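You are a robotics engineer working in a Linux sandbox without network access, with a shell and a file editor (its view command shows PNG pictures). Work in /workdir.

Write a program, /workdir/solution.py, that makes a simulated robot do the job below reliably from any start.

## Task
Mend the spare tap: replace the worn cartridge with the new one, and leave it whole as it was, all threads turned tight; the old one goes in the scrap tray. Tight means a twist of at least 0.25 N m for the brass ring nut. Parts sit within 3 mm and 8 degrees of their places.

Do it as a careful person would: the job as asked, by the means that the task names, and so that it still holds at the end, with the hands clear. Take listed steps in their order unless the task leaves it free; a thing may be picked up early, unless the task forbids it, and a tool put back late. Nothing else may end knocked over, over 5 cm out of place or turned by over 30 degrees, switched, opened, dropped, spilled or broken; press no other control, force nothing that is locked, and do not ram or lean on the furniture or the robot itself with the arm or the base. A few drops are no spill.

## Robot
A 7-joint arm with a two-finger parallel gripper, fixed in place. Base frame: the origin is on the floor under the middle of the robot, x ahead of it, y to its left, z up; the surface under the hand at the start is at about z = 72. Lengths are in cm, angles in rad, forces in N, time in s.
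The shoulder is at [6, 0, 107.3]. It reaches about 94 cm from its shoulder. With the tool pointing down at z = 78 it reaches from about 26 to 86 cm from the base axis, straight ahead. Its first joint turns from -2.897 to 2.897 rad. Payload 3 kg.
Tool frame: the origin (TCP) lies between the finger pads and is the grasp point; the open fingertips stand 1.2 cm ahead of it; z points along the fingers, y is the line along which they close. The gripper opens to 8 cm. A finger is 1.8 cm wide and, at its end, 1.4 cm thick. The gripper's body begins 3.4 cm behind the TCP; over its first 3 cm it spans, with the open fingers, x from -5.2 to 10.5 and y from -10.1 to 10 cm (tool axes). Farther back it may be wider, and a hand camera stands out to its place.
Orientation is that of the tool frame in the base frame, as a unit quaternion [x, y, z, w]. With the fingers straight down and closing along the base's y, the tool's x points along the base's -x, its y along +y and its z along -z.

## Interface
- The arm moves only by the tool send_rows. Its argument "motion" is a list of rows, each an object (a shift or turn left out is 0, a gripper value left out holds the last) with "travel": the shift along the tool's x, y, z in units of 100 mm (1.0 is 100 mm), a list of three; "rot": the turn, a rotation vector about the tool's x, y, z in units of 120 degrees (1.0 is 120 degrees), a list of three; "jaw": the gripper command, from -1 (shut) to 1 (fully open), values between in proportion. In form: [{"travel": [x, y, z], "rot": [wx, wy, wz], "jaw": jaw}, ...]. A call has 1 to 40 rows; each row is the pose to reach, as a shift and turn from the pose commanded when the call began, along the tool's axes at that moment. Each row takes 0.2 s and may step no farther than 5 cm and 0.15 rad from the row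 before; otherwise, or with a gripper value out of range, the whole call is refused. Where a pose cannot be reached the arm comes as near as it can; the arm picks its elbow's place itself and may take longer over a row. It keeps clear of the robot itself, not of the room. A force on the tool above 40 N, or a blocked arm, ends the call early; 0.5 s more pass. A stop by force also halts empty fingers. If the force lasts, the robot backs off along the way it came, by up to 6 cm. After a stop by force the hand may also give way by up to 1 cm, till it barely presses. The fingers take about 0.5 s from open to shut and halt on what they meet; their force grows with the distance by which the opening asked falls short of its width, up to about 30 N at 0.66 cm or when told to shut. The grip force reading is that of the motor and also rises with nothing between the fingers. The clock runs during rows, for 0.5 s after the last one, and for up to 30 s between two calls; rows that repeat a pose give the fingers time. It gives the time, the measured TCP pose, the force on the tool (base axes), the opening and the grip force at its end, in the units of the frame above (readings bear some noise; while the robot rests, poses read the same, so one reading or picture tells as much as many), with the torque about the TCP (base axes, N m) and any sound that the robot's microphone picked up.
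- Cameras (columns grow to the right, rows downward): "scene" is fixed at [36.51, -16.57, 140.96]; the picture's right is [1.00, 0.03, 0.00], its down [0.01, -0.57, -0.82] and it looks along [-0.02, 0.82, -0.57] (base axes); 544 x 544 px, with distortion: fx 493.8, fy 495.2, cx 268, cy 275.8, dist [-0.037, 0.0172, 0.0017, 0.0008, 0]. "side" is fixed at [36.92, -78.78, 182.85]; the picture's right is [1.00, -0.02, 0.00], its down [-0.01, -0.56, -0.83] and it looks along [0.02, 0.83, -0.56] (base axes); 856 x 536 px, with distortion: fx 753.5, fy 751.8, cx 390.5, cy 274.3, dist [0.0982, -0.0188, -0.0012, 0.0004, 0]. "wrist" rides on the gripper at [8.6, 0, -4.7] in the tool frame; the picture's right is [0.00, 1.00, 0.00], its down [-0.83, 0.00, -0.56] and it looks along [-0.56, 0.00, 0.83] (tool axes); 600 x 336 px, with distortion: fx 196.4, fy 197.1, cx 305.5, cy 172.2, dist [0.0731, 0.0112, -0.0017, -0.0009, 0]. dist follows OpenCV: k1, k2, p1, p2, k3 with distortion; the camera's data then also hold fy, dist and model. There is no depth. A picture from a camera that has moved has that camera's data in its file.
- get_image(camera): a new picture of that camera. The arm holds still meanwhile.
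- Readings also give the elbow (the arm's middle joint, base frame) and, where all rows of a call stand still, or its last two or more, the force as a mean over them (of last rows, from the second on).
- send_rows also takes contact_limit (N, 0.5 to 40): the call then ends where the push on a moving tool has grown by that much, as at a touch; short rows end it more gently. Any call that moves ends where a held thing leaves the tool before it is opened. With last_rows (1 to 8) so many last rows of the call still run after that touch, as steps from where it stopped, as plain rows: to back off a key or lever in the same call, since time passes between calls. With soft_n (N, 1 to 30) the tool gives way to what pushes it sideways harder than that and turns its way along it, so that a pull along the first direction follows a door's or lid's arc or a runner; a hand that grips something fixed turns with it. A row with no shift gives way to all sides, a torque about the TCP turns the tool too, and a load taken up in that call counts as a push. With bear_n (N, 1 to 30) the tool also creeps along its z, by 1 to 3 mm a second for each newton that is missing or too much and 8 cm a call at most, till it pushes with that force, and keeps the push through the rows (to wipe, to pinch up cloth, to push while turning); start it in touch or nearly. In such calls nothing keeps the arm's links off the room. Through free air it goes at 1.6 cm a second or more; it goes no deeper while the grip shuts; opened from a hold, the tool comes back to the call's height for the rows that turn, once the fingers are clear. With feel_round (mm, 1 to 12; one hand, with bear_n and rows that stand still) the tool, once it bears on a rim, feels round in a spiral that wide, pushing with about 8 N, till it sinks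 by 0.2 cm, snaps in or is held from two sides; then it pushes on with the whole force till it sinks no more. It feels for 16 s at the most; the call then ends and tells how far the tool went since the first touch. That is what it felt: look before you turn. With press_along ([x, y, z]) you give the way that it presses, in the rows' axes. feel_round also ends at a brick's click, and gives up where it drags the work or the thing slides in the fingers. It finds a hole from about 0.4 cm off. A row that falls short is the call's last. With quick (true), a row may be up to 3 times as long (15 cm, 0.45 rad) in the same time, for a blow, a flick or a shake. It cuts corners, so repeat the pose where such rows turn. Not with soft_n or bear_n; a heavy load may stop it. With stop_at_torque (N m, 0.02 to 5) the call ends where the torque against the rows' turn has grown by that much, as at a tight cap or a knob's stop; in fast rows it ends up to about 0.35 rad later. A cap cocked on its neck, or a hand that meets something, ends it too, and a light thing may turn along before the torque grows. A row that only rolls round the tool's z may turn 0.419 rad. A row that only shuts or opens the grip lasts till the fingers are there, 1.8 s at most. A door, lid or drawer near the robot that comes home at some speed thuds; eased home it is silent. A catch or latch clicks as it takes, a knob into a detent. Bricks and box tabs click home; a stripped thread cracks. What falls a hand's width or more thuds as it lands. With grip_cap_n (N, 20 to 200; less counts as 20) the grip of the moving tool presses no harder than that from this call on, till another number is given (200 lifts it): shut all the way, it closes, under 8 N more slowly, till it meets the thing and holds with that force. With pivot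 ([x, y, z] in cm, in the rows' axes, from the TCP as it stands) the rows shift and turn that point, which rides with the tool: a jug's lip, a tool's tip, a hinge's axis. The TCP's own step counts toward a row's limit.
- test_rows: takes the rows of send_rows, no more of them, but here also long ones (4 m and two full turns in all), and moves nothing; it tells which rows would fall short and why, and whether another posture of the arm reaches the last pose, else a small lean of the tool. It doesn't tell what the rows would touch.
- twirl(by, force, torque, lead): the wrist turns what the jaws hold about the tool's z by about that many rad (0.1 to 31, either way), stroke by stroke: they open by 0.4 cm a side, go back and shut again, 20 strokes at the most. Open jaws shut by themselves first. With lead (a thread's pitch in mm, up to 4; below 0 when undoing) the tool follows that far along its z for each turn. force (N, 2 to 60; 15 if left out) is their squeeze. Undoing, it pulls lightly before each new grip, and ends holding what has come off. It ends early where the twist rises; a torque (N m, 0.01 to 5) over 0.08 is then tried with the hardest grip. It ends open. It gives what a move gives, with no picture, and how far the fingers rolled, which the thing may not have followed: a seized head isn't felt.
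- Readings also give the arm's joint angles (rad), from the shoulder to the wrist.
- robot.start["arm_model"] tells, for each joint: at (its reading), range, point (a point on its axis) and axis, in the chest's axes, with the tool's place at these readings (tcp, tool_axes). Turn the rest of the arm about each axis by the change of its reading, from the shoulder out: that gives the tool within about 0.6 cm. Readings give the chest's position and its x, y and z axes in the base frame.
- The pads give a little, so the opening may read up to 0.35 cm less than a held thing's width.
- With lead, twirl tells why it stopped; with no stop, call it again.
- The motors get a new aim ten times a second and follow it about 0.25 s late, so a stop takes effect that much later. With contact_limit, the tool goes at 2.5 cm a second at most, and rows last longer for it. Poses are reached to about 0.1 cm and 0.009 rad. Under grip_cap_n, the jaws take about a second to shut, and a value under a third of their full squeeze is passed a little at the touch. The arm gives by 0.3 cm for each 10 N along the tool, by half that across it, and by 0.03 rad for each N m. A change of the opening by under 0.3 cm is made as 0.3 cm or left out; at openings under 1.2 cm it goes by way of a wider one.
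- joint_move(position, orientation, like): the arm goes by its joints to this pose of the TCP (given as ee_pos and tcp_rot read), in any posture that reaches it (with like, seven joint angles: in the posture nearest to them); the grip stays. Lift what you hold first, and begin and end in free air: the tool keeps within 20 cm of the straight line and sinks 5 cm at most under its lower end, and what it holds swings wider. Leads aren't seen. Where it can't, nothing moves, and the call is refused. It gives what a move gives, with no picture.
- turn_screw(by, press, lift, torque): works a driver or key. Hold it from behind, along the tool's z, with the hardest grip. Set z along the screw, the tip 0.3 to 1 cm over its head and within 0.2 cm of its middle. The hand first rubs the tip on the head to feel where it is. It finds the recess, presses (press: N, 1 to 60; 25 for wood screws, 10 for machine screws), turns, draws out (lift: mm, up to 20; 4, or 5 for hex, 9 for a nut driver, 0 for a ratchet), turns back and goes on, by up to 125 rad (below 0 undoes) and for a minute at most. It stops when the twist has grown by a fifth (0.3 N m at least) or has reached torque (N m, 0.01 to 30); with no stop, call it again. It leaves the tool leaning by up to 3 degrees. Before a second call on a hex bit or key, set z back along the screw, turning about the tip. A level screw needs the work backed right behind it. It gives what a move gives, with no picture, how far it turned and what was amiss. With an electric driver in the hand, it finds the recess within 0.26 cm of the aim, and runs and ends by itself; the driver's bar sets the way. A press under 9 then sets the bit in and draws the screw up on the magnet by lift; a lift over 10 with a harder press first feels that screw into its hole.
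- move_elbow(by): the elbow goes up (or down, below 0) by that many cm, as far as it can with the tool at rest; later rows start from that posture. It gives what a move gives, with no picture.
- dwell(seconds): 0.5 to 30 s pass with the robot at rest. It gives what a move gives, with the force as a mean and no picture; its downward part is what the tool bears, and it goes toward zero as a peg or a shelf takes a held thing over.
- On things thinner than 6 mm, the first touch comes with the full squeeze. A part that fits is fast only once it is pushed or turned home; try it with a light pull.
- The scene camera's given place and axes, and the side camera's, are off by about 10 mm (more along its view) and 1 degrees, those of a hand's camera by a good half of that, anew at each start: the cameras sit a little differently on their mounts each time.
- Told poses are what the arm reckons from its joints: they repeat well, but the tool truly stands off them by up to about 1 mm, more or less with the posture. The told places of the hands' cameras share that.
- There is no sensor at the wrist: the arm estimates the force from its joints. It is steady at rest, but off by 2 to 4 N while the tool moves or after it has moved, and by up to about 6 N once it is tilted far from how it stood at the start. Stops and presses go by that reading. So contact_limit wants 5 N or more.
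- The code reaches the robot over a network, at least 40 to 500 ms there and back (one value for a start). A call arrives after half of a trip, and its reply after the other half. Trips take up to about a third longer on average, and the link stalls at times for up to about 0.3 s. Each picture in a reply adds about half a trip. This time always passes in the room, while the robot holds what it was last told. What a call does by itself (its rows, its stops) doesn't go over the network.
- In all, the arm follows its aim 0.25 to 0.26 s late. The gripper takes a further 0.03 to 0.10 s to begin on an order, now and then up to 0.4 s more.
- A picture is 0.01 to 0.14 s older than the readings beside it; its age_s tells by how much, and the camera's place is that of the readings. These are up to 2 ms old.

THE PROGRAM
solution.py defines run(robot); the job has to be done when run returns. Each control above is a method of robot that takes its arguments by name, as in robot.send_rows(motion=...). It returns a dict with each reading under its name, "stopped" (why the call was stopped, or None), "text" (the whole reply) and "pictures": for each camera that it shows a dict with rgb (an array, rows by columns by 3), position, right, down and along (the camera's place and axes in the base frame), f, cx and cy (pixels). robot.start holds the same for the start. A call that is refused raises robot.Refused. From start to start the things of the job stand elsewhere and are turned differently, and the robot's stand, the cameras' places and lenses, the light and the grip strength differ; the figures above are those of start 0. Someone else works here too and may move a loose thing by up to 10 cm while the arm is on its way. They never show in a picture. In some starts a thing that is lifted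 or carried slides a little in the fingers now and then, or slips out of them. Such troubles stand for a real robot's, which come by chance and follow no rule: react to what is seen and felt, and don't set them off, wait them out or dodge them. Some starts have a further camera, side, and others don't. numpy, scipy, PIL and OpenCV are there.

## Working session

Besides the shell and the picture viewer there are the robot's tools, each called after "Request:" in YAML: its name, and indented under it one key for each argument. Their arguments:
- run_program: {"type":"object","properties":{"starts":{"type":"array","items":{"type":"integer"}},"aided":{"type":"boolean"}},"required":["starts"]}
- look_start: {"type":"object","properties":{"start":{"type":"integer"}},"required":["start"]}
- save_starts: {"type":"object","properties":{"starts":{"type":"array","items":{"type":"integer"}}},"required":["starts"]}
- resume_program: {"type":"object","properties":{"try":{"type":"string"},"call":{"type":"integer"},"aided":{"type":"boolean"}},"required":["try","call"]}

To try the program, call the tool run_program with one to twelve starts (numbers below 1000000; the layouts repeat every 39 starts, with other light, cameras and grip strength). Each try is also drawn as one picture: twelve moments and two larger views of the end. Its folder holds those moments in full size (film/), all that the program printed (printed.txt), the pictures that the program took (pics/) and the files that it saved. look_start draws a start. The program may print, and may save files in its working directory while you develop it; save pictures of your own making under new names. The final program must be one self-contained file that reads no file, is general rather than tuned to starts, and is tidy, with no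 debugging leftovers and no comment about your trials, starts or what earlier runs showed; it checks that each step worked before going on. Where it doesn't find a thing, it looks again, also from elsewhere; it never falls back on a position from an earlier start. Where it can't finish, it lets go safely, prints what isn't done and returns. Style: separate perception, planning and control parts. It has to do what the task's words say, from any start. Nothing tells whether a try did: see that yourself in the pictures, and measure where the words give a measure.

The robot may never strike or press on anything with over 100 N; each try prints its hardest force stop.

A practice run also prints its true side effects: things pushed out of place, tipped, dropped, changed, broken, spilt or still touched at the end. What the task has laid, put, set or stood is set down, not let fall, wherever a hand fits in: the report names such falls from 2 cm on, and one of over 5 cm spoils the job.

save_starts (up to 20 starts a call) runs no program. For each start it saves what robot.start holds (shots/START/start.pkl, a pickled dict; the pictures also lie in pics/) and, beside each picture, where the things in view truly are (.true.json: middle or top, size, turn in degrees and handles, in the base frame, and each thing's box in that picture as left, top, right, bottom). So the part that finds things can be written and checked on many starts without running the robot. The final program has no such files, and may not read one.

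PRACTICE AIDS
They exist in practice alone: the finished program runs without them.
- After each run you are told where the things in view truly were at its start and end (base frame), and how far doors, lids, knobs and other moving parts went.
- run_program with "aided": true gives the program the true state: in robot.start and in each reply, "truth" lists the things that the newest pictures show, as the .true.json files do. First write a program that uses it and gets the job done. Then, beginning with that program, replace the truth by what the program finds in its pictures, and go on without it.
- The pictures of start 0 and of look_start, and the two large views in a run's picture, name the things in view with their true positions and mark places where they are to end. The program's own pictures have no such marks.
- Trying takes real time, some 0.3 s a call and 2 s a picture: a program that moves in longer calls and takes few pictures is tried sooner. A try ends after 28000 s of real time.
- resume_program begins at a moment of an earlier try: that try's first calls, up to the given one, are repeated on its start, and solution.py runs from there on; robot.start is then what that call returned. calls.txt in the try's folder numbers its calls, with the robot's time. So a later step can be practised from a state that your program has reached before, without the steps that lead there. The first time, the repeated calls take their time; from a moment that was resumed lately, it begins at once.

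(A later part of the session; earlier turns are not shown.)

Request:
run_program:
  starts: [1,2,3,4,5,6]
  aided: true

```text
start 1: the program ran to its end; ended at 380 s after 182 calls; force stops 0; side effects: none; picture: runs/015_start1/film.png
truly, at the start (base frame, cm): new cartridge middle [41.3, 69.7, 76.5], turned 123.0 degrees; chrome dome middle [51.3, 64.0, 85.5], turned -45.0 degrees; chrome lever middle [54.1, 61.1, 89.0], turned -45.0 degrees; scrap tray top [62.2, 44.5, 73.4], turned -45.0 degrees
truly, at the end (base frame, cm): new cartridge middle [51.2, 64.0, 85.7], turned -46.0 degrees; chrome dome middle [51.3, 64.1, 85.6], turned -44.0 degrees; chrome lever middle [54.1, 61.2, 89.1], turned -45.0 degrees; worn cartridge middle [62.0, 44.3, 76.9], turned -45.0 degrees; scrap tray top [62.2, 44.5, 73.4], turned -45.0 degrees; spare tap middle [54.9, 60.3, 79.3], turned -46.0 degrees; green work board middle [52.7, 62.6, 72.5], turned -45.0 degrees; scrap tray middle [62.2, 44.5, 74.1], turned -45.0 degrees; tap leaflet middle [67.0, 87.7, 85.3], turned -47.0 degrees
e tool changed by as much as was asked; the commanded pose now lies on the ro 
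push      t370 p[51.23 64.06 88.71] az 134.7 q7 1.74 el 117 F[1.5 1.5 4.5] w 4.37 g 38 held [-4.05  0.03 -0.39] yaw 180 tilt 0  
[87.0, 91.3]
push      t371 p[51.23 64.07 88.69] az 134.7 q7 1.74 el 117 F[ 0.4 -0.4  9.2] w 4.37 g 38 held [-4.06  0.02 -0.41] yaw 180 tilt 0  
[86.9, 91.3]
push      t372 p[51.23 64.06 88.69] az 134.7 q7 1.74 el 117 F[ 0.5  1.6 11.7] w 4.37 g 38 held [-4.05  0.03 -0.41] yaw 180 tilt 0  
[86.9, 91.2]
jaw       t374 p[51.23 64.07 88.7 ] az 134.7 q7 1.74 el 117 F[-0.2 -0.2  1.5] w 7.98 g 0 held [-4.06  0.02 -0.4 ] yaw 180 tilt 0  
go        t375 p[51.24 63.99 92.69] az 134.7 q7 1.74 el 118 F[0.9 0.2 1. ] w 7.98 g 0   
{'name': 'chrome lever', 'centre': [54.1, 61.2, 89.1], 'size': [12.5, 4.4, 4.3], 'yaw': -45.0, 'tilt': 0, 'foot_top_z': [87.0, 91.3]}
go        t376 p[51.18 64.02 96.03] az 134.8 q7 1.74 el 120 F[0.  0.6 0.7] w 7.98 g 0   
go        t379 p[ 45.67  58.36 105.03] az 225.3 q7 0.26 el 131 F[0.5 0.7 0.8] w 7.98 g 0   
{'new cartridge': {'name': 'new cartridge', 'centre': [51.2, 64.0, 85.7], 'size': [3.5, 3.7, 6.9], 'yaw': -46.0, 'tilt': 0, 'foot_top_z': [82.2, 89.1]}, 'chrome dome': {'name': 'chrome dome', 'centre': [51.3, 64.1, 85.6], 'size': [5.5, 5.5, 2.6], 'yaw': -44.0, 'tilt': 0, 'foot_top_z': [84.3, 86.9]}, 'chrome lever': {'name': 'chrome lever', 'centre': [54.1, 61.2, 89.1], 'size': [12.5, 4.4, 4.3], 'yaw': -45.0, 'tilt': 0, 'foot_top_z': [87.0, 91.3]}, 'floor': {'name': 'floor', 'top': [62.2, 44.5, 73.4], 'size': [9.8, 8.8], 'yaw': -45.0}, 'spare tap': {'name': 'spare tap', 'centre': [54.9, 60.3, 79.3], 'size': [23.5, 12.0, 12.6], 'yaw': -46.0, 'tilt': 0, 'foot_top_z': [73.0, 85.6]}, 'green work board': {'name': 'green work board', 'centre': [52.7, 62.6, 72.5], 'size': [52.0, 24.0, 1.0], 'yaw': -45.0, 'tilt': 0, 'foot_top_z': [72.0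, 73.0]}, 'scrap tray': {'name': 'scrap tray', 'centre': [62.2, 44.5, 74.1], 'size': [11.0, 10.0, 2.2], 'yaw': -45.0, 'tilt': 0, 'foot_top_z': [73.0, 75.2]}, 'tap leaflet': {'name': 'tap leaflet', 'centre': [67.0, 87.7, 85.3], 'size': [42.0, 19.3, 26.5], 'yaw': -47.0, 'tilt': 0, 'foot_top_z': [72.0, 98.5]}, 'worn cartridge': {'name': 'worn cartridge', 'centre': [62.0, 44.3, 76.9], 'size': [3.5, 3.7, 6.9], 'yaw': -45.0, 'tilt': 0, 'foot_top_z': [73.4, 80.3]}, 'brass ring nut': {'name': 'brass ring nut', 'centre': [51.2, 64.0, 85.2], 'size': [4.9, 4.9, 1.9], 'yaw': 66.0, 'tilt': 0, 'foot_top_z': [84.3, 86.2]}}

start 2: the program ran to its end; ended at 40 s after 25 calls; force stops 0; side effects: none; picture: runs/015_start2/film.png
truly, at the start (base frame, cm): new cartridge middle [41.0, 66.1, 76.5], turned -88.0 degrees; chrome dome middle [51.3, 56.9, 85.5], turned -45.0 degrees; chrome lever middle [54.1, 54.0, 89.0], turned -45.0 degrees; scrap tray top [62.2, 37.5, 73.4], turned -45.0 degrees
truly, at the end (base frame, cm): new cartridge middle [41.0, 66.1, 76.5], turned -88.0 degrees; chrome dome middle [51.3, 56.9, 85.5], turned -45.0 degrees; chrome lever middle [34.9, 28.2, 73.7], turned -46.0 degrees; worn cartridge middle [51.2, 56.8, 85.7], turned -45.0 degrees; scrap tray top [62.2, 37.5, 73.4], turned -45.0 degrees; spare tap middle [55.0, 53.2, 79.3], turned -45.0 degrees; green work board middle [52.7, 55.5, 72.5], turned -45.0 degrees; scrap tray middle [62.2, 37.5, 74.1], turned -45.0 degrees
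.74] yaw 178 tilt 85 stopped in row 8: the held thing left the tool; the commanded pose is now the measured one ['heard: thud']
time_s: 31.5
ee_pos: [37.95, 40.71, 83.69]
tcp_rot: [0.384, 0.923, 0.002, 0.0]
ft_force: [-0.2, -0.5, -0.7]
wrist_torque: [-0.14, -0.06, 0.0]
gripper_width: 0.0
grasp_force: 30.1
joint angles: [1.37, 0.36, -0.435, 2.33, 0.318, 0.499, 1.47]
elbow: [13.0, 17.1, 134.2]
joints allow a turn about the tool's z of: [1.047, -6.109]
chest position: [0.01, 0.02, 107.31]
chest axes: [[1.0, 0.0, 0.0], [0.0, 1.0, -0.0001], [0.0, 0.0001, 1.0]]
heard: thud
stopped in row 8: the held thing left the tool; the commanded pose is now the measured one
LOST chrome lever {'name': 'chrome lever', 'centre': [34.8, 28.7, 73.9], 'size': [12.5, 4.4, 4.3], 'yaw': -47.0, 'tilt': 85, 'foot_top_z': [70.6, 77.3]}
   !! MOVED chrome lever [ 0.1 -0.5 -0.2] yaw -47.0 -46.0 tilt 90 during dwell tcp [37.94 40.71 83.68]
dwell     t35 p[37.94 40.71 83.68] az 134.8 q7 1.47 el 134 F[ 0.1 -0.7 -0.5] w 0.00 g 30   
jaw       t37 p[37.94 40.71 83.68] az 134.8 q7 1.47 el 134 F[ 0.1 -0.7 -0.6] w 8.00 g 0   
go        t39 p[ 37.96  40.67 103.98] az 134.8 q7 1.72 el 139 F[-0.5  0.  -1.5] w 8.00 g 0   
{'new cartridge': {'name': 'new cartridge', 'centre': [41.0, 66.1, 76.5], 'size': [3.5, 3.7, 6.9], 'yaw': -88.0, 'tilt': 0, 'foot_top_z': [73.0, 79.9]}, 'chrome dome': {'name': 'chrome dome', 'centre': [51.3, 56.9, 85.5], 'size': [5.5, 5.5, 2.6], 'yaw': -45.0, 'tilt': 0, 'foot_top_z': [84.2, 86.8]}, 'chrome lever': {'name': 'chrome lever', 'centre': [34.9, 28.2, 73.7], 'size': [12.5, 4.4, 4.3], 'yaw': -46.0, 'tilt': 90, 'foot_top_z': [70.7, 76.7]}, 'floor': {'name': 'floor', 'top': [62.2, 37.5, 73.4], 'size': [9.8, 8.8], 'yaw': -45.0}, 'spare tap': {'name': 'spare tap', 'centre': [55.0, 53.2, 79.3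], 'size': [23.5, 12.0, 12.6], 'yaw': -45.0, 'tilt': 0, 'foot_top_z': [73.0, 85.6]}, 'green work board': {'name': 'green work board', 'centre': [52.7, 55.5, 72.5], 'size': [52.0, 24.0, 1.0], 'yaw': -45.0, 'tilt': 0, 'foot_top_z': [72.0, 73.0]}, 'scrap tray': {'name': 'scrap tray', 'centre': [62.2, 37.5, 74.1], 'size': [11.0, 10.0, 2.2], 'yaw': -45.0, 'tilt': 0, 'foot_top_z': [73.0, 75.2]}, 'tap leaflet': {'name': 'tap leaflet', 'centre': [73.2, 74.6, 85.3], 'size': [42.0, 19.3, 26.5], 'yaw': -40.0, 'tilt': 0, 'foot_top_z': [72.0, 98.5]}, 'worn cartridge': {'name': 'worn cartridge', 'centre': [51.2, 56.8, 85.7], 'size': [3.5, 3.7, 6.9], 'yaw': -45.0, 'tilt': 0, 'foot_top_z': [82.2, 89.1]}}

start 3: the program ran to its end; ended at 417 s after 182 calls; force stops 0; side effects: none; picture: runs/015_start3/film.png
truly, at the start (base frame, cm): new cartridge middle [33.4, 69.2, 76.5], turned 31.0 degrees; chrome dome middle [44.2, 64.0, 85.5], turned -45.0 degrees; chrome lever middle [47.1, 61.1, 89.0], turned -45.0 degrees; scrap tray top [55.2, 44.5, 73.4], turned -45.0 degrees
truly, at the end (base frame, cm): new cartridge middle [42.4, 63.3, 87.8], turned -50.0 degrees; brass ring nut middle [52.9, 74.4, 73.6], turned -87.0 degrees; chrome dome middle [51.3, 68.6, 75.8], turned -160.0 degrees; chrome lever middle [57.6, 66.9, 74.3], turned -82.0 degrees; worn cartridge middle [54.7, 43.9, 76.9], turned -42.0 degrees; scrap tray top [55.2, 44.6, 73.4], turned -45.0 degrees; spare tap middle [48.2, 60.9, 79.3], turned -38.0 degrees; green work board middle [45.6, 62.6, 72.5], turned -45.0 degrees; scrap tray middle [55.2, 44.6, 74.1], turned -45.0 degrees; tap leaflet middle [72.9, 74.5, 85.3], turned -48.0 degrees
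 1.77 el 123 F[ 0.6 -1.3  2.6] w 4.38 g 34 held [-3.95  0.06 -0.45] yaw 181 tilt 0  
[89.2, 93.6]
push      t405 p[44.46 64.63 90.93] az 135.4 q7 1.77 el 123 F[-1.1 -2.2  5.9] w 4.38 g 34 held [-4.01 -0.02 -0.47] yaw 181 tilt 0  
[89.2, 93.6]
push      t407 p[44.45 64.63 90.93] az 135.4 q7 1.77 el 123 F[-0.5 -1.1 11.1] w 4.38 g 34 held [-4.02 -0.01 -0.48] yaw 181 tilt 0  
[89.2, 93.5]
   !! MOVED chrome dome [ 0.6  4.1 -3. ] yaw -76.0 -160.0 tilt 112 during jaw tcp [44.43 64.62 90.97]
jaw       t409 p[44.43 64.62 90.97] az 135.4 q7 1.77 el 123 F[ 0.3  0.2 -0.6] w 7.97 g 0 held [-7.81 10.8  16.7 ] yaw 143 tilt 164  
go        t410 p[44.51 64.55 92.68] az 135.4 q7 1.77 el 123 F[-0.2  0.  -3. ] w 7.97 g 0   
{'name': 'chrome lever', 'centre': [57.6, 66.9, 74.3], 'size': [12.5, 4.4, 4.3], 'yaw': -82.0, 'tilt': 164, 'foot_top_z': [70.4, 78.1]}
go        t412 p[44.48 64.56 96.01] az 135.4 q7 1.77 el 124 F[-0.3  0.6 -2.2] w 7.97 g 0   
go        t416 p[ 38.57  58.42 105.07] az 224.8 q7 0.33 el 133 F[ 1.5  1.7 -1.4] w 7.97 g 0   
{'new cartridge': {'name': 'new cartridge', 'centre': [42.4, 63.3, 87.8], 'size': [3.5, 3.7, 6.9], 'yaw': -50.0, 'tilt': 50, 'foot_top_z': [83.7, 91.9]}, 'chrome dome': {'name': 'chrome dome', 'centre': [51.3, 68.6, 75.8], 'size': [5.5, 5.5, 2.6], 'yaw': -160.0, 'tilt': 112, 'foot_top_z': [72.2, 79.4]}, 'chrome lever': {'name': 'chrome lever', 'centre': [57.6, 66.9, 74.3], 'size': [12.5, 4.4, 4.3], 'yaw': -82.0, 'tilt': 164, 'foot_top_z': [70.4, 78.1]}, 'floor': {'name': 'floor', 'top': [55.2, 44.6, 73.4], 'size': [9.8, 8.8], 'yaw': -45.0}, 'spare tap': {'name': 'spare tap', 'centre': [48.2, 60.9, 79.3], 'size': [23.5, 12.0, 12.6], 'yaw': -38.0, 'tilt': 0, 'foot_top_z': [73.0, 85.6]}, 'green work board': {'name': 'green work board', 'centre': [45.6, 62.6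, 72.5], 'size': [52.0, 24.0, 1.0], 'yaw': -45.0, 'tilt': 0, 'foot_top_z': [72.0, 73.0]}, 'scrap tray': {'name': 'scrap tray', 'centre': [55.2, 44.6, 74.1], 'size': [11.0, 10.0, 2.2], 'yaw': -45.0, 'tilt': 0, 'foot_top_z': [73.0, 75.2]}, 'tap leaflet': {'name': 'tap leaflet', 'centre': [72.9, 74.5, 85.3], 'size': [42.0, 19.3, 26.5], 'yaw': -48.0, 'tilt': 0, 'foot_top_z': [72.0, 98.5]}, 'worn cartridge': {'name': 'worn cartridge', 'centre': [54.7, 43.9, 76.9], 'size': [3.5, 3.7, 6.9], 'yaw': -42.0, 'tilt': 0, 'foot_top_z': [73.4, 80.3]}, 'brass ring nut': {'name': 'brass ring nut', 'centre': [52.9, 74.4, 73.6], 'size': [4.9, 4.9, 1.9], 'yaw': -87.0, 'tilt': 16, 'foot_top_z': [71.7, 75.4]}}

start 4: the program ran to its end; ended at 430 s after 189 calls; force stops 0; side effects: none; picture: runs/015_start4/film.png
truly, at the start (base frame, cm): new cartridge middle [36.7, 67.5, 76.5], turned -79.0 degrees; chrome dome middle [47.7, 60.5, 85.5], turned -45.0 degrees; chrome lever middle [50.6, 57.6, 89.0], turned -45.0 degrees; scrap tray top [58.7, 41.0, 73.4], turned -45.0 degrees
truly, at the end (base frame, cm): new cartridge middle [47.5, 60.5, 85.7], turned -49.0 degrees; chrome dome middle [47.6, 60.6, 85.6], turned -45.0 degrees; chrome lever middle [50.3, 57.6, 89.1], turned -48.0 degrees; worn cartridge middle [58.6, 40.7, 76.9], turned -44.0 degrees; scrap tray top [58.7, 41.0, 73.4], turned -45.0 degrees; spare tap middle [51.1, 56.7, 79.3], turned -47.0 degrees; green work board middle [49.1, 59.0, 72.5], turned -45.0 degrees; scrap tray middle [58.7, 41.0, 74.1], turned -45.0 degrees; tap leaflet middle [68.7, 79.0, 85.3], turned -40.0 degrees
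ged by as much as was asked; the commanded pose now lies on the ro 
push      t419 p[47.45 60.58 90.  ] az 135.0 q7 1.75 el 124 F[2.6 1.  2. ] w 4.37 g 30 held [-4.05 -0.02 -0.4 ] yaw 180 tilt 0  
[88.2, 92.6]
push      t420 p[47.48 60.61 89.98] az 135.0 q7 1.75 el 124 F[ 1.8 -0.8  6.4] w 4.37 g 30 held [-4.05 -0.06 -0.43] yaw 180 tilt 0  
[88.2, 92.6]
push      t422 p[47.53 60.61 89.93] az 135.0 q7 1.75 el 124 F[ 1.9 -1.4  9. ] w 4.37 g 30 held [-4.09 -0.02 -0.38] yaw 180 tilt 0  
[88.1, 92.5]
jaw       t424 p[47.54 60.6  89.95] az 135.0 q7 1.75 el 124 F[-0.2 -2.  -0.6] w 7.97 g 0 held [-4.07 -0.17  0.84] yaw 177 tilt 0  
go        t425 p[47.45 60.53 92.68] az 135.0 q7 1.75 el 125 F[-0.1 -2.6 -0.9] w 7.97 g 0   
{'name': 'chrome lever', 'centre': [50.3, 57.6, 89.1], 'size': [12.5, 4.4, 4.3], 'yaw': -48.0, 'tilt': 0, 'foot_top_z': [87.0, 91.3]}
go        t426 p[47.41 60.49 95.99] az 135.0 q7 1.75 el 126 F[-0.3 -3.1 -0.7] w 7.97 g 0   
go        t429 p[ 42.06  54.85 105.08] az 225.2 q7 0.26 el 134 F[ 1.3 -1.9 -1.7] w 7.97 g 0   
{'new cartridge': {'name': 'new cartridge', 'centre': [47.5, 60.5, 85.7], 'size': [3.5, 3.7, 6.9], 'yaw': -49.0, 'tilt': 0, 'foot_top_z': [82.2, 89.1]}, 'chrome dome': {'name': 'chrome dome', 'centre': [47.6, 60.6, 85.6], 'size': [5.5, 5.5, 2.6], 'yaw': -45.0, 'tilt': 0, 'foot_top_z': [84.3, 86.9]}, 'chrome lever': {'name': 'chrome lever', 'centre': [50.3, 57.6, 89.1], 'size': [12.5, 4.4, 4.3], 'yaw': -48.0, 'tilt': 0, 'foot_top_z': [87.0, 91.3]}, 'floor': {'name': 'floor', 'top': [58.7, 41.0, 73.4], 'size': [9.8, 8.8], 'yaw': -45.0}, 'spare tap': {'name': 'spare tap', 'centre': [51.1, 56.7, 79.3], 'size': [23.5, 12.0, 12.6], 'yaw': -47.0, 'tilt': 0, 'foot_top_z': [73.0, 85.6]}, 'green work board': {'name': 'green work board', 'centre': [49.1, 59.0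, 72.5], 'size': [52.0, 24.0, 1.0], 'yaw': -45.0, 'tilt': 0, 'foot_top_z': [72.0, 73.0]}, 'scrap tray': {'name': 'scrap tray', 'centre': [58.7, 41.0, 74.1], 'size': [11.0, 10.0, 2.2], 'yaw': -45.0, 'tilt': 0, 'foot_top_z': [73.0, 75.2]}, 'tap leaflet': {'name': 'tap leaflet', 'centre': [68.7, 79.0, 85.3], 'size': [42.0, 19.3, 26.5], 'yaw': -40.0, 'tilt': 0, 'foot_top_z': [72.0, 98.5]}, 'worn cartridge': {'name': 'worn cartridge', 'centre': [58.6, 40.7, 76.9], 'size': [3.5, 3.7, 6.9], 'yaw': -44.0, 'tilt': 0, 'foot_top_z': [73.4, 80.3]}, 'brass ring nut': {'name': 'brass ring nut', 'centre': [47.5, 60.6, 85.2], 'size': [4.9, 4.9, 1.9], 'yaw': -118.0, 'tilt': 0, 'foot_top_z': [84.3, 86.2]}}

start 5: the program ran to its end; ended at 402 s after 182 calls; force stops 0; side effects: none; picture: runs/015_start5/film.png
truly, at the start (base frame, cm): new cartridge middle [33.7, 68.3, 76.5], turned 116.0 degrees; chrome dome middle [44.2, 64.0, 85.5], turned -45.0 degrees; chrome lever middle [47.1, 61.1, 89.0], turned -45.0 degrees; scrap tray top [55.2, 44.5, 73.4], turned -45.0 degrees
truly, at the end (base frame, cm): new cartridge middle [44.1, 64.0, 85.7], turned -46.0 degrees; chrome dome middle [44.2, 64.1, 85.6], turned -45.0 degrees; chrome lever middle [47.1, 61.3, 89.1], turned -44.0 degrees; worn cartridge middle [55.2, 44.5, 76.9], turned -45.0 degrees; scrap tray top [55.2, 44.5, 73.4], turned -45.0 degrees; spare tap middle [47.9, 60.3, 79.3], turned -46.0 degrees; green work board middle [45.6, 62.6, 72.5], turned -45.0 degrees; scrap tray middle [55.2, 44.5, 74.1], turned -45.0 degrees; tap leaflet middle [62.1, 85.3, 85.3], turned -38.0 degrees
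nged by as much as was asked; the commanded pose now lies on the ro 
push      t390 p[44.23 64.03 88.61] az 135.3 q7 1.78 el 123 F[2.4 0.4 3.1] w 4.38 g 45 held [-3.96  0.08 -0.48] yaw 181 tilt 0  
[87.0, 91.3]
push      t392 p[44.24 64.05 88.59] az 135.2 q7 1.78 el 123 F[ 1.1 -1.9  7.9] w 4.38 g 44 held [-3.97  0.06 -0.51] yaw 181 tilt 0  
[86.9, 91.3]
push      t394 p[44.25 64.06 88.59] az 135.2 q7 1.78 el 123 F[-0.1 -3.6 11.6] w 4.38 g 45 held [-3.97  0.05 -0.51] yaw 181 tilt 0  
[86.9, 91.2]
jaw       t396 p[44.25 64.04 88.62] az 135.2 q7 1.78 el 123 F[-0.1  0.   0.6] w 7.97 g 0 held [-3.95  0.06 -0.48] yaw 181 tilt 0  
go        t397 p[44.23 63.98 92.74] az 135.2 q7 1.78 el 124 F[-1.3  1.  -0.4] w 7.97 g 0   
{'name': 'chrome lever', 'centre': [47.1, 61.3, 89.1], 'size': [12.5, 4.4, 4.3], 'yaw': -44.0, 'tilt': 0, 'foot_top_z': [87.0, 91.3]}
go        t398 p[44.24 63.99 96.05] az 135.3 q7 1.78 el 125 F[-0.3  0.6  0. ] w 7.97 g 0   
go        t401 p[ 38.51  58.35 104.91] az 225.0 q7 0.32 el 134 F[-0.1 -1.1 -2.4] w 7.97 g 0   
{'new cartridge': {'name': 'new cartridge', 'centre': [44.1, 64.0, 85.7], 'size': [3.5, 3.7, 6.9], 'yaw': -46.0, 'tilt': 0, 'foot_top_z': [82.2, 89.1]}, 'chrome dome': {'name': 'chrome dome', 'centre': [44.2, 64.1, 85.6], 'size': [5.5, 5.5, 2.6], 'yaw': -45.0, 'tilt': 0, 'foot_top_z': [84.3, 86.9]}, 'chrome lever': {'name': 'chrome lever', 'centre': [47.1, 61.3, 89.1], 'size': [12.5, 4.4, 4.3], 'yaw': -44.0, 'tilt': 0, 'foot_top_z': [87.0, 91.3]}, 'floor': {'name': 'floor', 'top': [55.2, 44.5, 73.4], 'size': [9.8, 8.8], 'yaw': -45.0}, 'spare tap': {'name': 'spare tap', 'centre': [47.9, 60.3, 79.3], 'size': [23.5, 12.0, 12.6], 'yaw': -46.0, 'tilt': 0, 'foot_top_z': [73.0, 85.6]}, 'green work board': {'name': 'green work board', 'centre': [45.6, 62.6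, 72.5], 'size': [52.0, 24.0, 1.0], 'yaw': -45.0, 'tilt': 0, 'foot_top_z': [72.0, 73.0]}, 'scrap tray': {'name': 'scrap tray', 'centre': [55.2, 44.5, 74.1], 'size': [11.0, 10.0, 2.2], 'yaw': -45.0, 'tilt': 0, 'foot_top_z': [73.0, 75.2]}, 'tap leaflet': {'name': 'tap leaflet', 'centre': [62.1, 85.3, 85.3], 'size': [42.0, 19.3, 26.5], 'yaw': -38.0, 'tilt': 0, 'foot_top_z': [72.0, 98.5]}, 'worn cartridge': {'name': 'worn cartridge', 'centre': [55.2, 44.5, 76.9], 'size': [3.5, 3.7, 6.9], 'yaw': -45.0, 'tilt': 0, 'foot_top_z': [73.4, 80.3]}, 'brass ring nut': {'name': 'brass ring nut', 'centre': [44.2, 64.1, 85.2], 'size': [4.9, 4.9, 1.9], 'yaw': 123.0, 'tilt': 0, 'foot_top_z': [84.3, 86.2]}}

start 6: the program ran to its end; ended at 409 s after 184 calls; force stops 0; side effects: none; picture: runs/015_start6/film.png
truly, at the start (base frame, cm): new cartridge middle [43.9, 69.1, 76.5], turned 64.0 degrees; chrome dome middle [54.8, 60.5, 85.5], turned -45.0 degrees; chrome lever middle [57.7, 57.6, 89.0], turned -45.0 degrees; scrap tray top [65.8, 41.0, 73.4], turned -45.0 degrees
truly, at the end (base frame, cm): new cartridge middle [54.7, 60.5, 85.7], turned -46.0 degrees; chrome dome middle [54.8, 60.5, 85.6], turned -46.0 degrees; chrome lever middle [57.7, 57.7, 89.1], turned -45.0 degrees; worn cartridge middle [65.8, 40.8, 76.9], turned -45.0 degrees; scrap tray top [65.8, 41.0, 73.4], turned -45.0 degrees; spare tap middle [58.5, 56.8, 79.3], turned -45.0 degrees; green work board middle [56.2, 59.1, 72.5], turned -45.0 degrees; scrap tray middle [65.8, 41.0, 74.1], turned -45.0 degrees; tap leaflet middle [81.2, 71.3, 85.3], turned -51.0 degrees
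d [-3.84  0.09 -0.42] yaw 180 tilt 0  
[87.0, 91.3]
push      t399 p[54.93 60.36 88.69] az 135.1 q7 1.68 el 119 F[-5.  -4.6  8.2] w 4.36 g 36 held [-3.84  0.07 -0.41] yaw 180 tilt 0  
[86.9, 91.3]
push      t400 p[54.94 60.38 88.68] az 135.2 q7 1.68 el 118 F[-7.2 -6.9 11.4] w 4.36 g 37 held [-3.85  0.04 -0.42] yaw 180 tilt 0  
[86.9, 91.2]
jaw       t403 p[54.92 60.35 88.7 ] az 135.2 q7 1.68 el 119 F[-2.6 -1.8 -0.2] w 7.96 g 0 held [-3.84  0.08 -0.4 ] yaw 180 tilt 0  
go        t404 p[54.95 60.35 92.65] az 135.2 q7 1.68 el 120 F[-1.8 -1.1 -0.7] w 7.96 g 0   
{'name': 'chrome lever', 'centre': [57.7, 57.7, 89.1], 'size': [12.5, 4.4, 4.3], 'yaw': -45.0, 'tilt': 0, 'foot_top_z': [87.0, 91.3]}
go        t405 p[55.02 60.37 96.08] az 135.1 q7 1.68 el 120 F[-1.6 -0.9 -0.5] w 7.96 g 0   
go        t408 p[ 49.04  54.81 104.95] az 224.9 q7 0.20 el 131 F[-1.  -1.3 -1.9] w 7.96 g 0   
{'new cartridge': {'name': 'new cartridge', 'centre': [54.7, 60.5, 85.7], 'size': [3.5, 3.7, 6.9], 'yaw': -46.0, 'tilt': 0, 'foot_top_z': [82.2, 89.1]}, 'chrome dome': {'name': 'chrome dome', 'centre': [54.8, 60.5, 85.6], 'size': [5.5, 5.5, 2.6], 'yaw': -46.0, 'tilt': 0, 'foot_top_z': [84.3, 86.9]}, 'chrome lever': {'name': 'chrome lever', 'centre': [57.7, 57.7, 89.1], 'size': [12.5, 4.4, 4.3], 'yaw': -45.0, 'tilt': 0, 'foot_top_z': [87.0, 91.3]}, 'floor': {'name': 'floor', 'top': [65.8, 41.0, 73.4], 'size': [9.8, 8.8], 'yaw': -45.0}, 'spare tap': {'name': 'spare tap', 'centre': [58.5, 56.8, 79.3], 'size': [23.5, 12.0, 12.6], 'yaw': -45.0, 'tilt': 0, 'foot_top_z': [73.0, 85.6]}, 'green work board': {'name': 'green work board', 'centre': [56.2, 59.1, 72.5], 'size': [52.0, 24.0, 1.0], 'yaw': -45.0, 'tilt': 0, 'foot_top_z': [72.0, 73.0]}, 'scrap tray': {'name': 'scrap tray', 'centre': [65.8, 41.0, 74.1],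 'size': [11.0, 10.0, 2.2], 'yaw': -45.0, 'tilt': 0, 'foot_top_z': [73.0, 75.2]}, 'tap leaflet': {'name': 'tap leaflet', 'centre': [81.2, 71.3, 85.3], 'size': [42.0, 19.3, 26.5], 'yaw': -51.0, 'tilt': 0, 'foot_top_z': [72.0, 98.5]}, 'worn cartridge': {'name': 'worn cartridge', 'centre': [65.8, 40.8, 76.9], 'size': [3.5, 3.7, 6.9], 'yaw': -45.0, 'tilt': 0, 'foot_top_z': [73.4, 80.3]}, 'dark work board': {'name': 'dark work board', 'centre': [52.3, 55.2, 35.4], 'size': [64.0, 22.0, 2.8], 'yaw': -45.0, 'tilt': 0, 'foot_top_z': [34.0, 36.8]}, 'brass ring nut': {'name': 'brass ring nut', 'centre': [54.7, 60.5, 85.2], 'size': [4.9, 4.9, 1.9], 'yaw': -110.0, 'tilt': 0, 'foot_top_z': [84.3, 86.2]}}
```

```bash
cd /workdir; for d in runs/015_*; do echo == $d; grep -E "MOVED|LOST|heard|feel|Error" $d/printed.txt | cut -c1-300; done
```

```text
== runs/015_start1
pull      t20 p[51.25 63.95 89.43] az 134.7 q7 1.69 el 117 F[-0.7 -0.1 -2. ] w 4.37 g 38 held [-4.03  0.02 -0.44] yaw 180 tilt 0  ['heard: pop']
pull      t39 p[51.33 64.06 86.78] az 224.9 q7 0.19 el 116 F[ 0.   1.5 -1.2] w 5.43 g 38 held [ 0.06 -0.02  0.38] yaw 90 tilt 0  ['heard: pop']
== runs/015_start2
pull      t27 p[51.23 56.97 89.45] az 135.3 q7 1.52 el 124 F[ 1.   0.3 -3. ] w 4.38 g 39 held [-4.06 -0.02 -0.45] yaw 180 tilt 0  ['heard: pop']
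carry     t32 p[37.95 40.71 83.69] az 134.8 q7 1.47 el 134 F[-0.2 -0.5 -0.7] w 0.00 g 30 held [ -6.31 -10.74   9.74] yaw 178 tilt 85 stopped in row 8: the held thing left the tool; the commanded pose is now the measured one ['heard: thud']
heard: thud
LOST chrome lever {'name': 'chrome lever', 'centre': [34.8, 28.7, 73.9], 'size': [12.5, 4.4, 4.3], 'yaw': -47.0, 'tilt': 85, 'foot_top_z': [70.6, 77.3]}
   !! MOVED chrome lever [ 0.1 -0.5 -0.2] yaw -47.0 -46.0 tilt 90 during dwell tcp [37.94 40.71 83.68]
== runs/015_start3
pull      t30 p[44.16 64.03 89.41] az 134.9 q7 1.79 el 123 F[ 1.   0.7 -2.2] w 4.38 g 33 held [-4.15  0.02 -0.42] yaw 180 tilt 0  ['heard: pop']
pull      t56 p[44.22 63.99 86.8 ] az 225.0 q7 0.27 el 122 F[ 0.2  0.6 -3.1] w 5.42 g 34 held [0.01 0.02 0.5 ] yaw 90 tilt 0  ['heard: pop']
   !! MOVED spare tap [0.4 0.6 0. ] yaw -45.0 -36.0 tilt 0 during twirl tcp [44.03 64.09 87.05]
feel      t281 p[44.61 64.65 91.91] az 135.3 q7 1.81 el 123 F[-0.9  2.5  6.5] w 0.84 g 34 held [ 0.04 -0.13  2.91] yaw 180 tilt 0  ['the tool went since the first touch: [0.0, 0.09, -0.04]']
jaw       t315 p[44.59 64.57 91.25] az 224.9 q7 0.34 el 123 F[-0.3  0.1 -1. ] w 6.00 g 0 held [-12.67   1.08  17.76] yaw 49 tilt 16  ['heard: thud']
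   !! MOVED new cartridge [-0.6  0.  -0.3] yaw -41.0 -44.0 tilt 40 during twirl tcp [45.01 64.07 86.61]
   !! MOVED chrome dome [ 4.5  0.1 -9.6] yaw -87.0 -77.0 tilt 174 during go tcp [44.41 64.54 92.92]
go        t373 p[44.41 64.54 92.92] az 224.8 q7 0.34 el 124 F[-0.1  0.  -1.3] w 8.00 g 0   ['heard: thud']
   !! MOVED chrome dome [ 0.6  4.1 -3. ] yaw -76.0 -160.0 tilt 112 during jaw tcp [44.43 64.62 90.97]
== runs/015_start4
pull      t24 p[47.72 60.5  89.36] az 134.8 q7 1.71 el 124 F[ 0.2 -2.5 -1.7] w 4.37 g 30 held [-4.09 -0.   -0.52] yaw 180 tilt 0  ['heard: pop']
jaw       t42 p[47.7  60.49 85.97] az 224.9 q7 0.20 el 123 F[-0.3 -2.7  0.2] w 5.44 g 30 held [-0.01 -0.13  0.47] yaw 90 tilt 0  ['heard: pop']
feel      t231 p[47.67 60.69 88.52] az 225.0 q7 0.29 el 123 F[ 1.7 -2.8  1. ] w 0.85 g 30 held [ 0.17 -0.07  2.82] yaw 90 tilt 0 stopped in row 3: it sank and bears again, or is held from two sides; the commanded pose is now the measured o ['the tool went since the first touch: [-0.07, -0.03, -3.25]
   !! MOVED brass ring nut [-0.5  1.4  0. ] yaw -24.0 -24.0 tilt 0 during go tcp [19.48 60.39 79.68]
   !! MOVED brass ring nut [-1.7  4.1  0. ] yaw -24.0 -23.0 tilt 0 during pic tcp [19.48 60.39 79.68]
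   !! MOVED brass ring nut [-0.3  0.8  0. ] yaw -23.0 -23.0 tilt 0 during go tcp [19.54 60.2  96.01]
   !! MOVED spare tap [-0.4 -0.2  0. ] yaw -43.0 -47.0 tilt 0 during twirl tcp [47.65 60.53 85.88]
== runs/015_start5
pull      t21 p[44.13 64.08 89.46] az 134.7 q7 1.74 el 123 F[-0.5  1.9 -1.8] w 4.38 g 45 held [-4.21  0.01 -0.45] yaw 180 tilt 0  ['heard: pop']
pull      t42 p[44.23 63.99 86.85] az 225.2 q7 0.23 el 122 F[ 0.7 -0.3 -1. ] w 5.42 g 45 held [0.01 0.03 0.45] yaw 90 tilt 0  ['heard: pop']
== runs/015_start6
pull      t21 p[54.8  60.49 89.47] az 135.0 q7 1.59 el 119 F[-0.4 -0.2 -3.7] w 4.36 g 36 held [-4.09  0.01 -0.43] yaw 180 tilt 0  ['heard: pop']
pull      t40 p[54.77 60.55 86.67] az 225.2 q7 0.08 el 118 F[-0.9 -0.3 -0.8] w 5.44 g 36 held [ 0.09 -0.13  0.27] yaw 90 tilt 1  ['heard: pop']
feel      t228 p[54.76 60.5  88.69] az 405.4 q7 -2.83 el 117 F[-1.1 -1.1 -0.5] w 0.83 g 36 held [-0.05 -0.06  2.99] yaw 270 tilt 0 stopped in row 3: it sank and bears again, or is held from two sides; the commanded pose is now the measured o ['the tool went since the first touch: [-0.04, -0.11, -3.2
```

```bash
cd /workdir; grep -E "twirl|MOVED" runs/015_start{1,3,4,5,6}/printed.txt | cut -d/ -f2- | sed 's/printed.txt//' | cut -c1-300 | sed 's/el [0-9]* //; s/fingers rolled/roll/'; echo; sed -n '/^rib/,$p' runs/015_start1/printed.txt | cut -c1-170 | grep -v "^{" | sed -n '8,60p'; grep -n "" runs/015_start1/calls.txt | sed -n '135,165p' | cut -c1-140
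```

```text
015_start1/:twirl     t121 p[51.24 64.01 86.5 ] az 435.8 q7 -3.31 F[-0.3 -0.4 -0.7] w 7.33 g 0 held [0.   0.07 0.7 ] yaw 90 tilt 0  ['roll: -16.232', 'strokes: 6']
015_start1/:twirl     t140 p[51.22 63.95 87.14] az 435.8 q7 -3.31 F[-0.4  0.9 -1.5] w 4.84 g 30 held [ 0.04 -0.02  0.74] yaw 270 tilt 1 it has come off its thread and is still held ['roll: -3.142', 'strokes: 2']
015_start1/:twirl     t278 p[51.24 63.99 85.91] az 256.7 q7 -0.30 F[ 0.2 -0.6  1.1] w 7.36 g 0 held [-0.    0.04  0.41] yaw 269 tilt 0  ['roll: 12.008', 'strokes: 6']
015_start1/:twirl     t320 p[51.22 64.1  85.77] az 197.8 q7 0.68 F[-0.1  1.3  0. ] w 7.36 g 0 held [ 0.05 -0.09  0.57] yaw 228 tilt 0 the twist at the wrist rose to the torque asked for ['roll: 7.714', 'strokes: 5']
015_start3/:twirl     t144 p[44.17 63.98 86.37] az 445.4 q7 -3.28 F[ 1.1 -1.9 -1.4] w 7.34 g 0 held [0.02 0.02 0.57] yaw 90 tilt 0  ['roll: -16.406', 'strokes: 6']
015_start3/:   !! MOVED spare tap [0.4 0.6 0. ] yaw -45.0 -36.0 tilt 0 during twirl tcp [44.03 64.09 87.05]
015_start3/:twirl     t186 p[44.03 64.09 87.05] az 464.1 q7 -3.58 F[-1.8  1.  -2.8] w 4.81 g 31 held [-0.1   0.03  0.55] yaw 64 tilt 2 it has come off its thread and is still held ['roll: -6.301', 'strokes: 5']
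015_start3/:   !! MOVED new cartridge [-0.6  0.  -0.3] yaw -41.0 -44.0 tilt 40 during twirl tcp [45.01 64.07 86.61]
015_start3/:twirl     t332 p[45.01 64.07 86.61] az 178.4 q7 1.09 F[0.8 0.4 0.1] w 6.41 g 0 held [-7.57 10.52 13.05] yaw 96 tilt 16 the twist at the wrist rose to the torque asked for ['roll: 0.75', 'strokes: 2']
015_start3/:   !! MOVED chrome dome [ 4.5  0.1 -9.6] yaw -87.0 -77.0 tilt 174 during go tcp [44.41 64.54 92.92]
015_start3/:   !! MOVED chrome dome [ 0.6  4.1 -3. ] yaw -76.0 -160.0 tilt 112 during jaw tcp [44.43 64.62 90.97]
015_start4/:twirl     t126 p[47.63 60.52 86.57] az 445.7 q7 -3.33 F[ 0.4 -0.5 -0.3] w 7.34 g 0 held [-0.02  0.06  0.77] yaw 89 tilt 0  ['roll: -16.406', 'strokes: 6']
015_start4/:twirl     t168 p[47.64 60.47 87.27] az 445.7 q7 -3.32 F[ 0.3 -2.5 -1.5] w 4.79 g 30 held [0.03 0.04 0.87] yaw 111 tilt 1 it has come off its thread and is still held ['roll: -7.33', 'strokes: 5']
015_start4/:   !! MOVED brass ring nut [-0.5  1.4  0. ] yaw -24.0 -24.0 tilt 0 during go tcp [19.48 60.39 79.68]
015_start4/:   !! MOVED brass ring nut [-1.7  4.1  0. ] yaw -24.0 -23.0 tilt 0 during pic tcp [19.48 60.39 79.68]
015_start4/:   !! MOVED brass ring nut [-0.3  0.8  0. ] yaw -23.0 -23.0 tilt 0 during go tcp [19.54 60.2  96.01]
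015_start4/:twirl     t312 p[47.61 60.6  85.81] az 257.7 q7 -0.22 F[ 0.1 -0.1 -2.2] w 7.33 g 0 held [ 0.08 -0.1   0.31] yaw 112 tilt 0  ['roll: 12.008', 'strokes: 6']
015_start4/:   !! MOVED spare tap [-0.4 -0.2  0. ] yaw -43.0 -47.0 tilt 0 during twirl tcp [47.65 60.53 85.88]
015_start4/:twirl     t364 p[47.65 60.53 85.88] az 136.9 q7 1.69 F[ 1.1 -2.2 -0.6] w 7.31 g 0 held [ 0.16 -0.05  0.68] yaw 105 tilt 0 the twist at the wrist rose to the torque asked for ['roll: 8.709', 'strokes: 7']
015_start5/:twirl     t126 p[44.2  64.06 86.4 ] az 445.1 q7 -3.29 F[-0.7 -1.  -1.4] w 7.34 g 0 held [-0.06  0.    0.6 ] yaw 90 tilt 0  ['roll: -16.406', 'strokes: 6']
015_start5/:twirl     t145 p[44.2  63.91 87.04] az 445.2 q7 -3.28 F[-1.6 -1.5  0.1] w 4.84 g 27 held [ 0.09 -0.01  0.64] yaw 270 tilt 0 it has come off its thread and is still held ['roll: -3.142', 'strokes: 2']
015_start5/:twirl     t292 p[44.2  64.05 85.98] az 257.2 q7 -0.18 F[0.8 0.  0.9] w 7.36 g 0 held [ 0.05 -0.01  0.48] yaw 269 tilt 0  ['roll: 12.008', 'strokes: 6']
015_start5/:twirl     t333 p[44.23 64.09 85.81] az 240.9 q7 0.09 F[-1.5 -0.3  0.2] w 7.34 g 0 held [0.   0.03 0.61] yaw 242 tilt 0 the twist at the wrist rose to the torque asked for ['roll: 7.365', 'strokes: 5']
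015_start6/:twirl     t122 p[54.82 60.45 86.94] az 435.0 q7 -3.34 F[-0.6  0.2 -1.9] w 7.34 g 0 held [ 0.04 -0.03  1.14] yaw 91 tilt 0  ['roll: -16.232', 'strokes: 6']
015_start6/:twirl     t165 p[54.73 60.43 87.69] az 434.8 q7 -3.33 F[ 0.  -0.5 -2.5] w 4.79 g 28 held [ 0.05 -0.04  1.29] yaw 113 tilt 0 it has come off its thread and is still held ['roll: -7.33', 'strokes: 5']
015_start6/:twirl     t307 p[54.73 60.58 85.57] az 257.7 q7 -0.36 F[-1.5 -0.3  0.5] w 7.24 g 0 held [ 0.06 -0.09  0.07] yaw 105 tilt 0  ['roll: 12.008', 'strokes: 6']
015_start6/:twirl     t347 p[54.68 60.54 85.52] az 205.3 q7 0.50 F[-1.6 -1.3  0.5] w 7.09 g 0 held [-0.   -0.04  0.32] yaw 45 tilt 0 the twist at the wrist rose to the torque asked for ['roll: 7.697', 'strokes: 5']

carry     t190 p[51.3  64.08 96.01] az 404.7 q7 -2.80 el 118 F[0.1 0.  0. ] w 0.83 g 38 held [-0.06  0.05  2.91] yaw 269 tilt 0  
go        t192 p[51.26 64.02 93.79] az 405.3 q7 -2.81 el 117 F[-0.5  0.   1.9] w 0.83 g 38 held [-0.03 -0.02  2.99] yaw 270 tilt 0  
go        t193 p[51.34 64.04 92.33] az 405.3 q7 -2.80 el 117 F[-1.   0.1  1.4] w 0.83 g 38 held [-0.06 -0.    2.93] yaw 270 tilt 0  
insert    t197 p[51.26 63.99 88.61] az 405.3 q7 -2.79 el 116 F[-0.1 -0.2  2.7] w 0.83 g 38 held [-0.04  0.09  2.91] yaw 270 tilt 0 stopped in row 15: the force on the too
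jaw       t198 p[51.26 63.98 88.59] az 404.9 q7 -2.78 el 116 F[ 0.4 -0.1  2. ] w 8.01 g 0 held [-0.03  0.08  2.89] yaw 270 tilt 0  
go        t199 p[51.29 63.94 93.5 ] az 404.9 q7 -2.79 el 118 F[1.  0.9 0.1] w 8.01 g 0   
go        t200 p[51.33 63.94 95.9 ] az 404.9 q7 -2.81 el 118 F[0.  0.4 0.3] w 8.01 g 0   
go        t206 p[23.02 63.91 96.  ] az 224.8 q7 0.61 el 132 F[-0.1  0.4  0. ] w 8.01 g 0   
go        t207 p[23.05 64.05 79.73] az 225.4 q7 0.64 el 125 F[0.1 1.5 0.7] w 8.01 g 0   
go        t208 p[23.16 63.96 76.21] az 224.8 q7 0.65 el 123 F[-0.2 -0.1  1.9] w 8.01 g 0   
go        t210 p[23.09 64.01 73.64] az 225.3 q7 0.65 el 122 F[ 0.2 -1.3  1.5] w 8.01 g 0   
jaw       t211 p[23.09 64.01 73.63] az 225.3 q7 0.65 el 122 F[ 0.3 -1.3  1.4] w 4.84 g 38 held [ 0.07 -0.08  0.63] yaw 270 tilt 0  
lift      t213 p[23.11 63.92 96.01] az 225.3 q7 0.60 el 132 F[0.  1.5 0.5] w 4.84 g 38 held [ 0.09 -0.08  0.71] yaw 270 tilt 0  
carry     t215 p[51.27 63.97 95.96] az 224.7 q7 0.22 el 119 F[-0.9  0.1  0.5] w 4.84 g 37 held [ 0.03 -0.07  0.66] yaw 269 tilt 0  
go        t217 p[51.33 64.01 92.8 ] az 225.2 q7 0.21 el 118 F[-0.9  1.1  1.9] w 4.84 g 38 held [ 0.03 -0.13  0.7 ] yaw 270 tilt 0  
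go        t218 p[51.37 64.   91.32] az 225.2 q7 0.22 el 118 F[-0.6 -0.1  2. ] w 4.84 g 37 held [ 0.05 -0.09  0.72] yaw 270 tilt 0  
nut       t222 p[51.23 64.05 86.52] az 225.2 q7 0.22 el 116 F[0.1 0.5 3. ] w 4.84 g 38 held [ 0.06 -0.01  0.72] yaw 270 tilt 0 stopped in row 14: the force on the tool ch
jaw       t224 p[51.29 63.95 86.54] az 225.2 q7 0.22 el 116 F[-0.3  1.1  2.2] w 6.03 g 0 held [0.03 0.1  0.74] yaw 270 tilt 0  
go        t224 p[51.26 64.05 86.29] az 225.2 q7 0.22 el 116 F[-0.2  0.4  2.1] w 6.03 g 0 held [0.08 0.01 0.49] yaw 270 tilt 0  
twirl     t278 p[51.24 63.99 85.91] az 256.7 q7 -0.30 el 116 F[ 0.2 -0.6  1.1] w 7.36 g 0 held [-0.    0.04  0.41] yaw 269 tilt 0  ['fingers rolled: 12.008', 'strokes: 6'
go        t279 p[51.24 63.99 85.91] az 256.7 q7 -0.30 el 116 F[ 0.2 -0.6  1. ] w 7.36 g 0 held [-0.    0.04  0.41] yaw 269 tilt 0  
twirl     t320 p[51.22 64.1  85.77] az 197.8 q7 0.68 el 116 F[-0.1  1.3  0. ] w 7.36 g 0 held [ 0.05 -0.09  0.57] yaw 228 tilt 0 the twist at the wrist rose to the torque
jaw       t321 p[51.22 64.1  85.77] az 197.8 q7 0.68 el 116 F[-0.1  1.2 -0.1] w 7.96 g 0 held [ 0.05 -0.09  0.57] yaw 228 tilt 0  
go        t322 p[51.2  64.03 93.44] az 197.8 q7 0.67 el 119 F[ 0.1  0.7 -0.4] w 7.96 g 0   
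go        t323 p[51.21 64.03 96.06] az 197.8 q7 0.67 el 119 F[-0.2  0.2  0.8] w 7.96 g 0   
move_elbow t324 p[51.22 64.03 96.06] az 197.8 q7 0.67 el 119 F[-0.1  0.3  0.2] w 7.96 g 0   ['out of reach, approached as far as the arm can: row 1']
go        t326 p[30.23 56.85 95.9 ] az 225.2 q7 0.45 el 134 F[0.6 0.8 0.6] w 7.96 g 0   
go        t328 p[30.2  56.88 79.64] az 225.2 q7 0.52 el 128 F[0.9 0.6 0.4] w 7.96 g 0   
go        t329 p[30.23 56.92 76.25] az 225.2 q7 0.53 el 126 F[0.4 0.7 3.4] w 7.96 g 0   
go        t330 p[30.14 56.84 73.74] az 224.6 q7 0.55 el 124 F[0.5 0.8 1.6] w 7.96 g 0   
jaw       t332 p[30.16 56.84 73.74] az 224.7 q7 0.55 el 124 F[0.4 1.1 0.3] w 5.43 g 39 held [-0.14 -0.06  0.44] yaw 90 tilt 0  
lift      t334 p[30.19 56.87 95.98] az 224.6 q7 0.47 el 134 F[ 0.2  0.  -1.5] w 5.43 g 38 held [-0.1  -0.05  0.38] yaw 90 tilt 1  
carry     t335 p[51.2 64.1 96. ] az 225.2 q7 0.22 el 119 F[-0.5  1.8  0.5] w 5.43 g 38 held [-0.07 -0.07  0.4 ] yaw 91 tilt 0  
go        t337 p[51.21 64.   92.83] az 224.8 q7 0.23 el 119 F[-1.3  0.6  1.2] w 5.43 g 38 held [-0.06 -0.06  0.43] yaw 90 tilt 0  
go        t338 p[51.23 64.02 91.34] az 225.3 q7 0.22 el 118 F[-0.7  0.2  1.3] w 5.43 g 38 held [-0.11  0.01  0.44] yaw 91 tilt 1  
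dome      t342 p[51.15 63.96 86.06] az 225.3 q7 0.23 el 116 F[-0.2  0.2  3.3] w 5.43 g 38 held [-0.13 -0.08  0.46] yaw 91 tilt 0 stopped in row 15: the force on the tool 
push      t344 p[51.16 63.99 86.04] az 225.3 q7 0.23 el 116 F[-0.4 -0.3  7.3] w 5.43 g 38 held [-0.1  -0.09  0.44] yaw 91 tilt 0  
[84.3, 86.9]
push      t345 p[51.17 64.05 86.03] az 225.3 q7 0.23 el 116 F[-2.1 -1.1  9.8] w 5.43 g 38 held [-0.13 -0.06  0.43] yaw 91 tilt 0  
[84.3, 86.9]
push      t346 p[51.18 64.05 86.02] az 225.3 q7 0.23 el 116 F[-2.9 -2.2 12.7] w 5.43 g 38 held [-0.12 -0.05  0.42] yaw 91 tilt 0  
[84.3, 86.9]
jaw       t348 p[51.19 64.02 85.97] az 225.3 q7 0.23 el 116 F[ 0.1 -0.7  2.1] w 8.01 g 0 held [-0.13 -0.02  0.37] yaw 91 tilt 0  
go        t349 p[51.2  64.03 92.71] az 225.3 q7 0.22 el 118 F[1.1 0.  0. ] w 8.01 g 0   
go        t350 p[51.2  64.03 96.04] az 225.3 q7 0.22 el 119 F[-0.3 -0.1  1.1] w 8.01 g 0   
go        t353 p[37.88 47.82 96.05] az 134.6 q7 1.77 el 137 F[-0.7  0.3  1.2] w 8.01 g 0   
go        t355 p[37.99 47.69 79.8 ] az 135.3 q7 1.76 el 130 F[-0.2  0.2  2.8] w 8.01 g 0   
go        t356 p[37.92 47.81 76.26] az 134.8 q7 1.77 el 128 F[-0.5  0.4  1.9] w 8.01 g 0   
go        t358 p[37.89 47.74 73.7 ] az 134.8 q7 1.76 el 127 F[-0.4  0.   1.3] w 8.01 g 0   
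jaw       t359 p[37.89 47.74 73.7 ] az 135.2 q7 1.76 el 127 F[0.5 0.2 1.7] w 4.37 g 38 held [-4.13 -0.04 -0.52] yaw 181 tilt 0  
lift      t361 p[37.89 47.72 96.04] az 135.2 q7 1.77 el 136 F[-0.5  0.7 -0.2] w 4.37 g 38 held [-4.05  0.05 -0.45] yaw 181 tilt 0  
carry     t363 p[51.24 64.05 95.98] az 134.7 q7 1.74 el 119 F[-1.2  0.3 -0.4] w 4.37 g 38 held [-4.04  0.03 -0.42] yaw 180 tilt 0  
go        t364 p[51.28 63.99 93.03] az 135.2 q7 1.74 el 119 F[0.4 1.  1.4] w 4.37 g 38 held [-4.11  0.   -0.37] yaw 181 tilt 0  
135:135 330.1 s send_rows
136:136 330.1 s get_image
137:137 331.6 s send_rows
138:138 331.7 s get_image
139:139 333.5 s send_rows
140:140 333.6 s get_image
141:141 335.4 s send_rows
142:142 335.5 s get_image
143:143 336.9 s send_rows
144:144 338.3 s send_rows
145:145 338.4 s get_image
146:146 342.3 s send_rows
147:147 342.4 s get_image
148:148 343.8 s send_rows
149:149 345.1 s send_rows
150:150 346.5 s send_rows
151:151 348.3 s send_rows
152:152 349.3 s send_rows
153:153 349.4 s get_image
154:154 350.2 s send_rows
155:155 353.3 s send_rows
156:156 353.4 s get_image
157:157 354.9 s send_rows
158:158 355.0 s get_image
159:159 356.0 s send_rows
160:160 356.1 s get_image
161:161 357.5 s send_rows
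162:162 357.6 s get_image
163:163 359.2 s send_rows
164:164 359.3 s get_image
165:165 361.1 s send_rows
```

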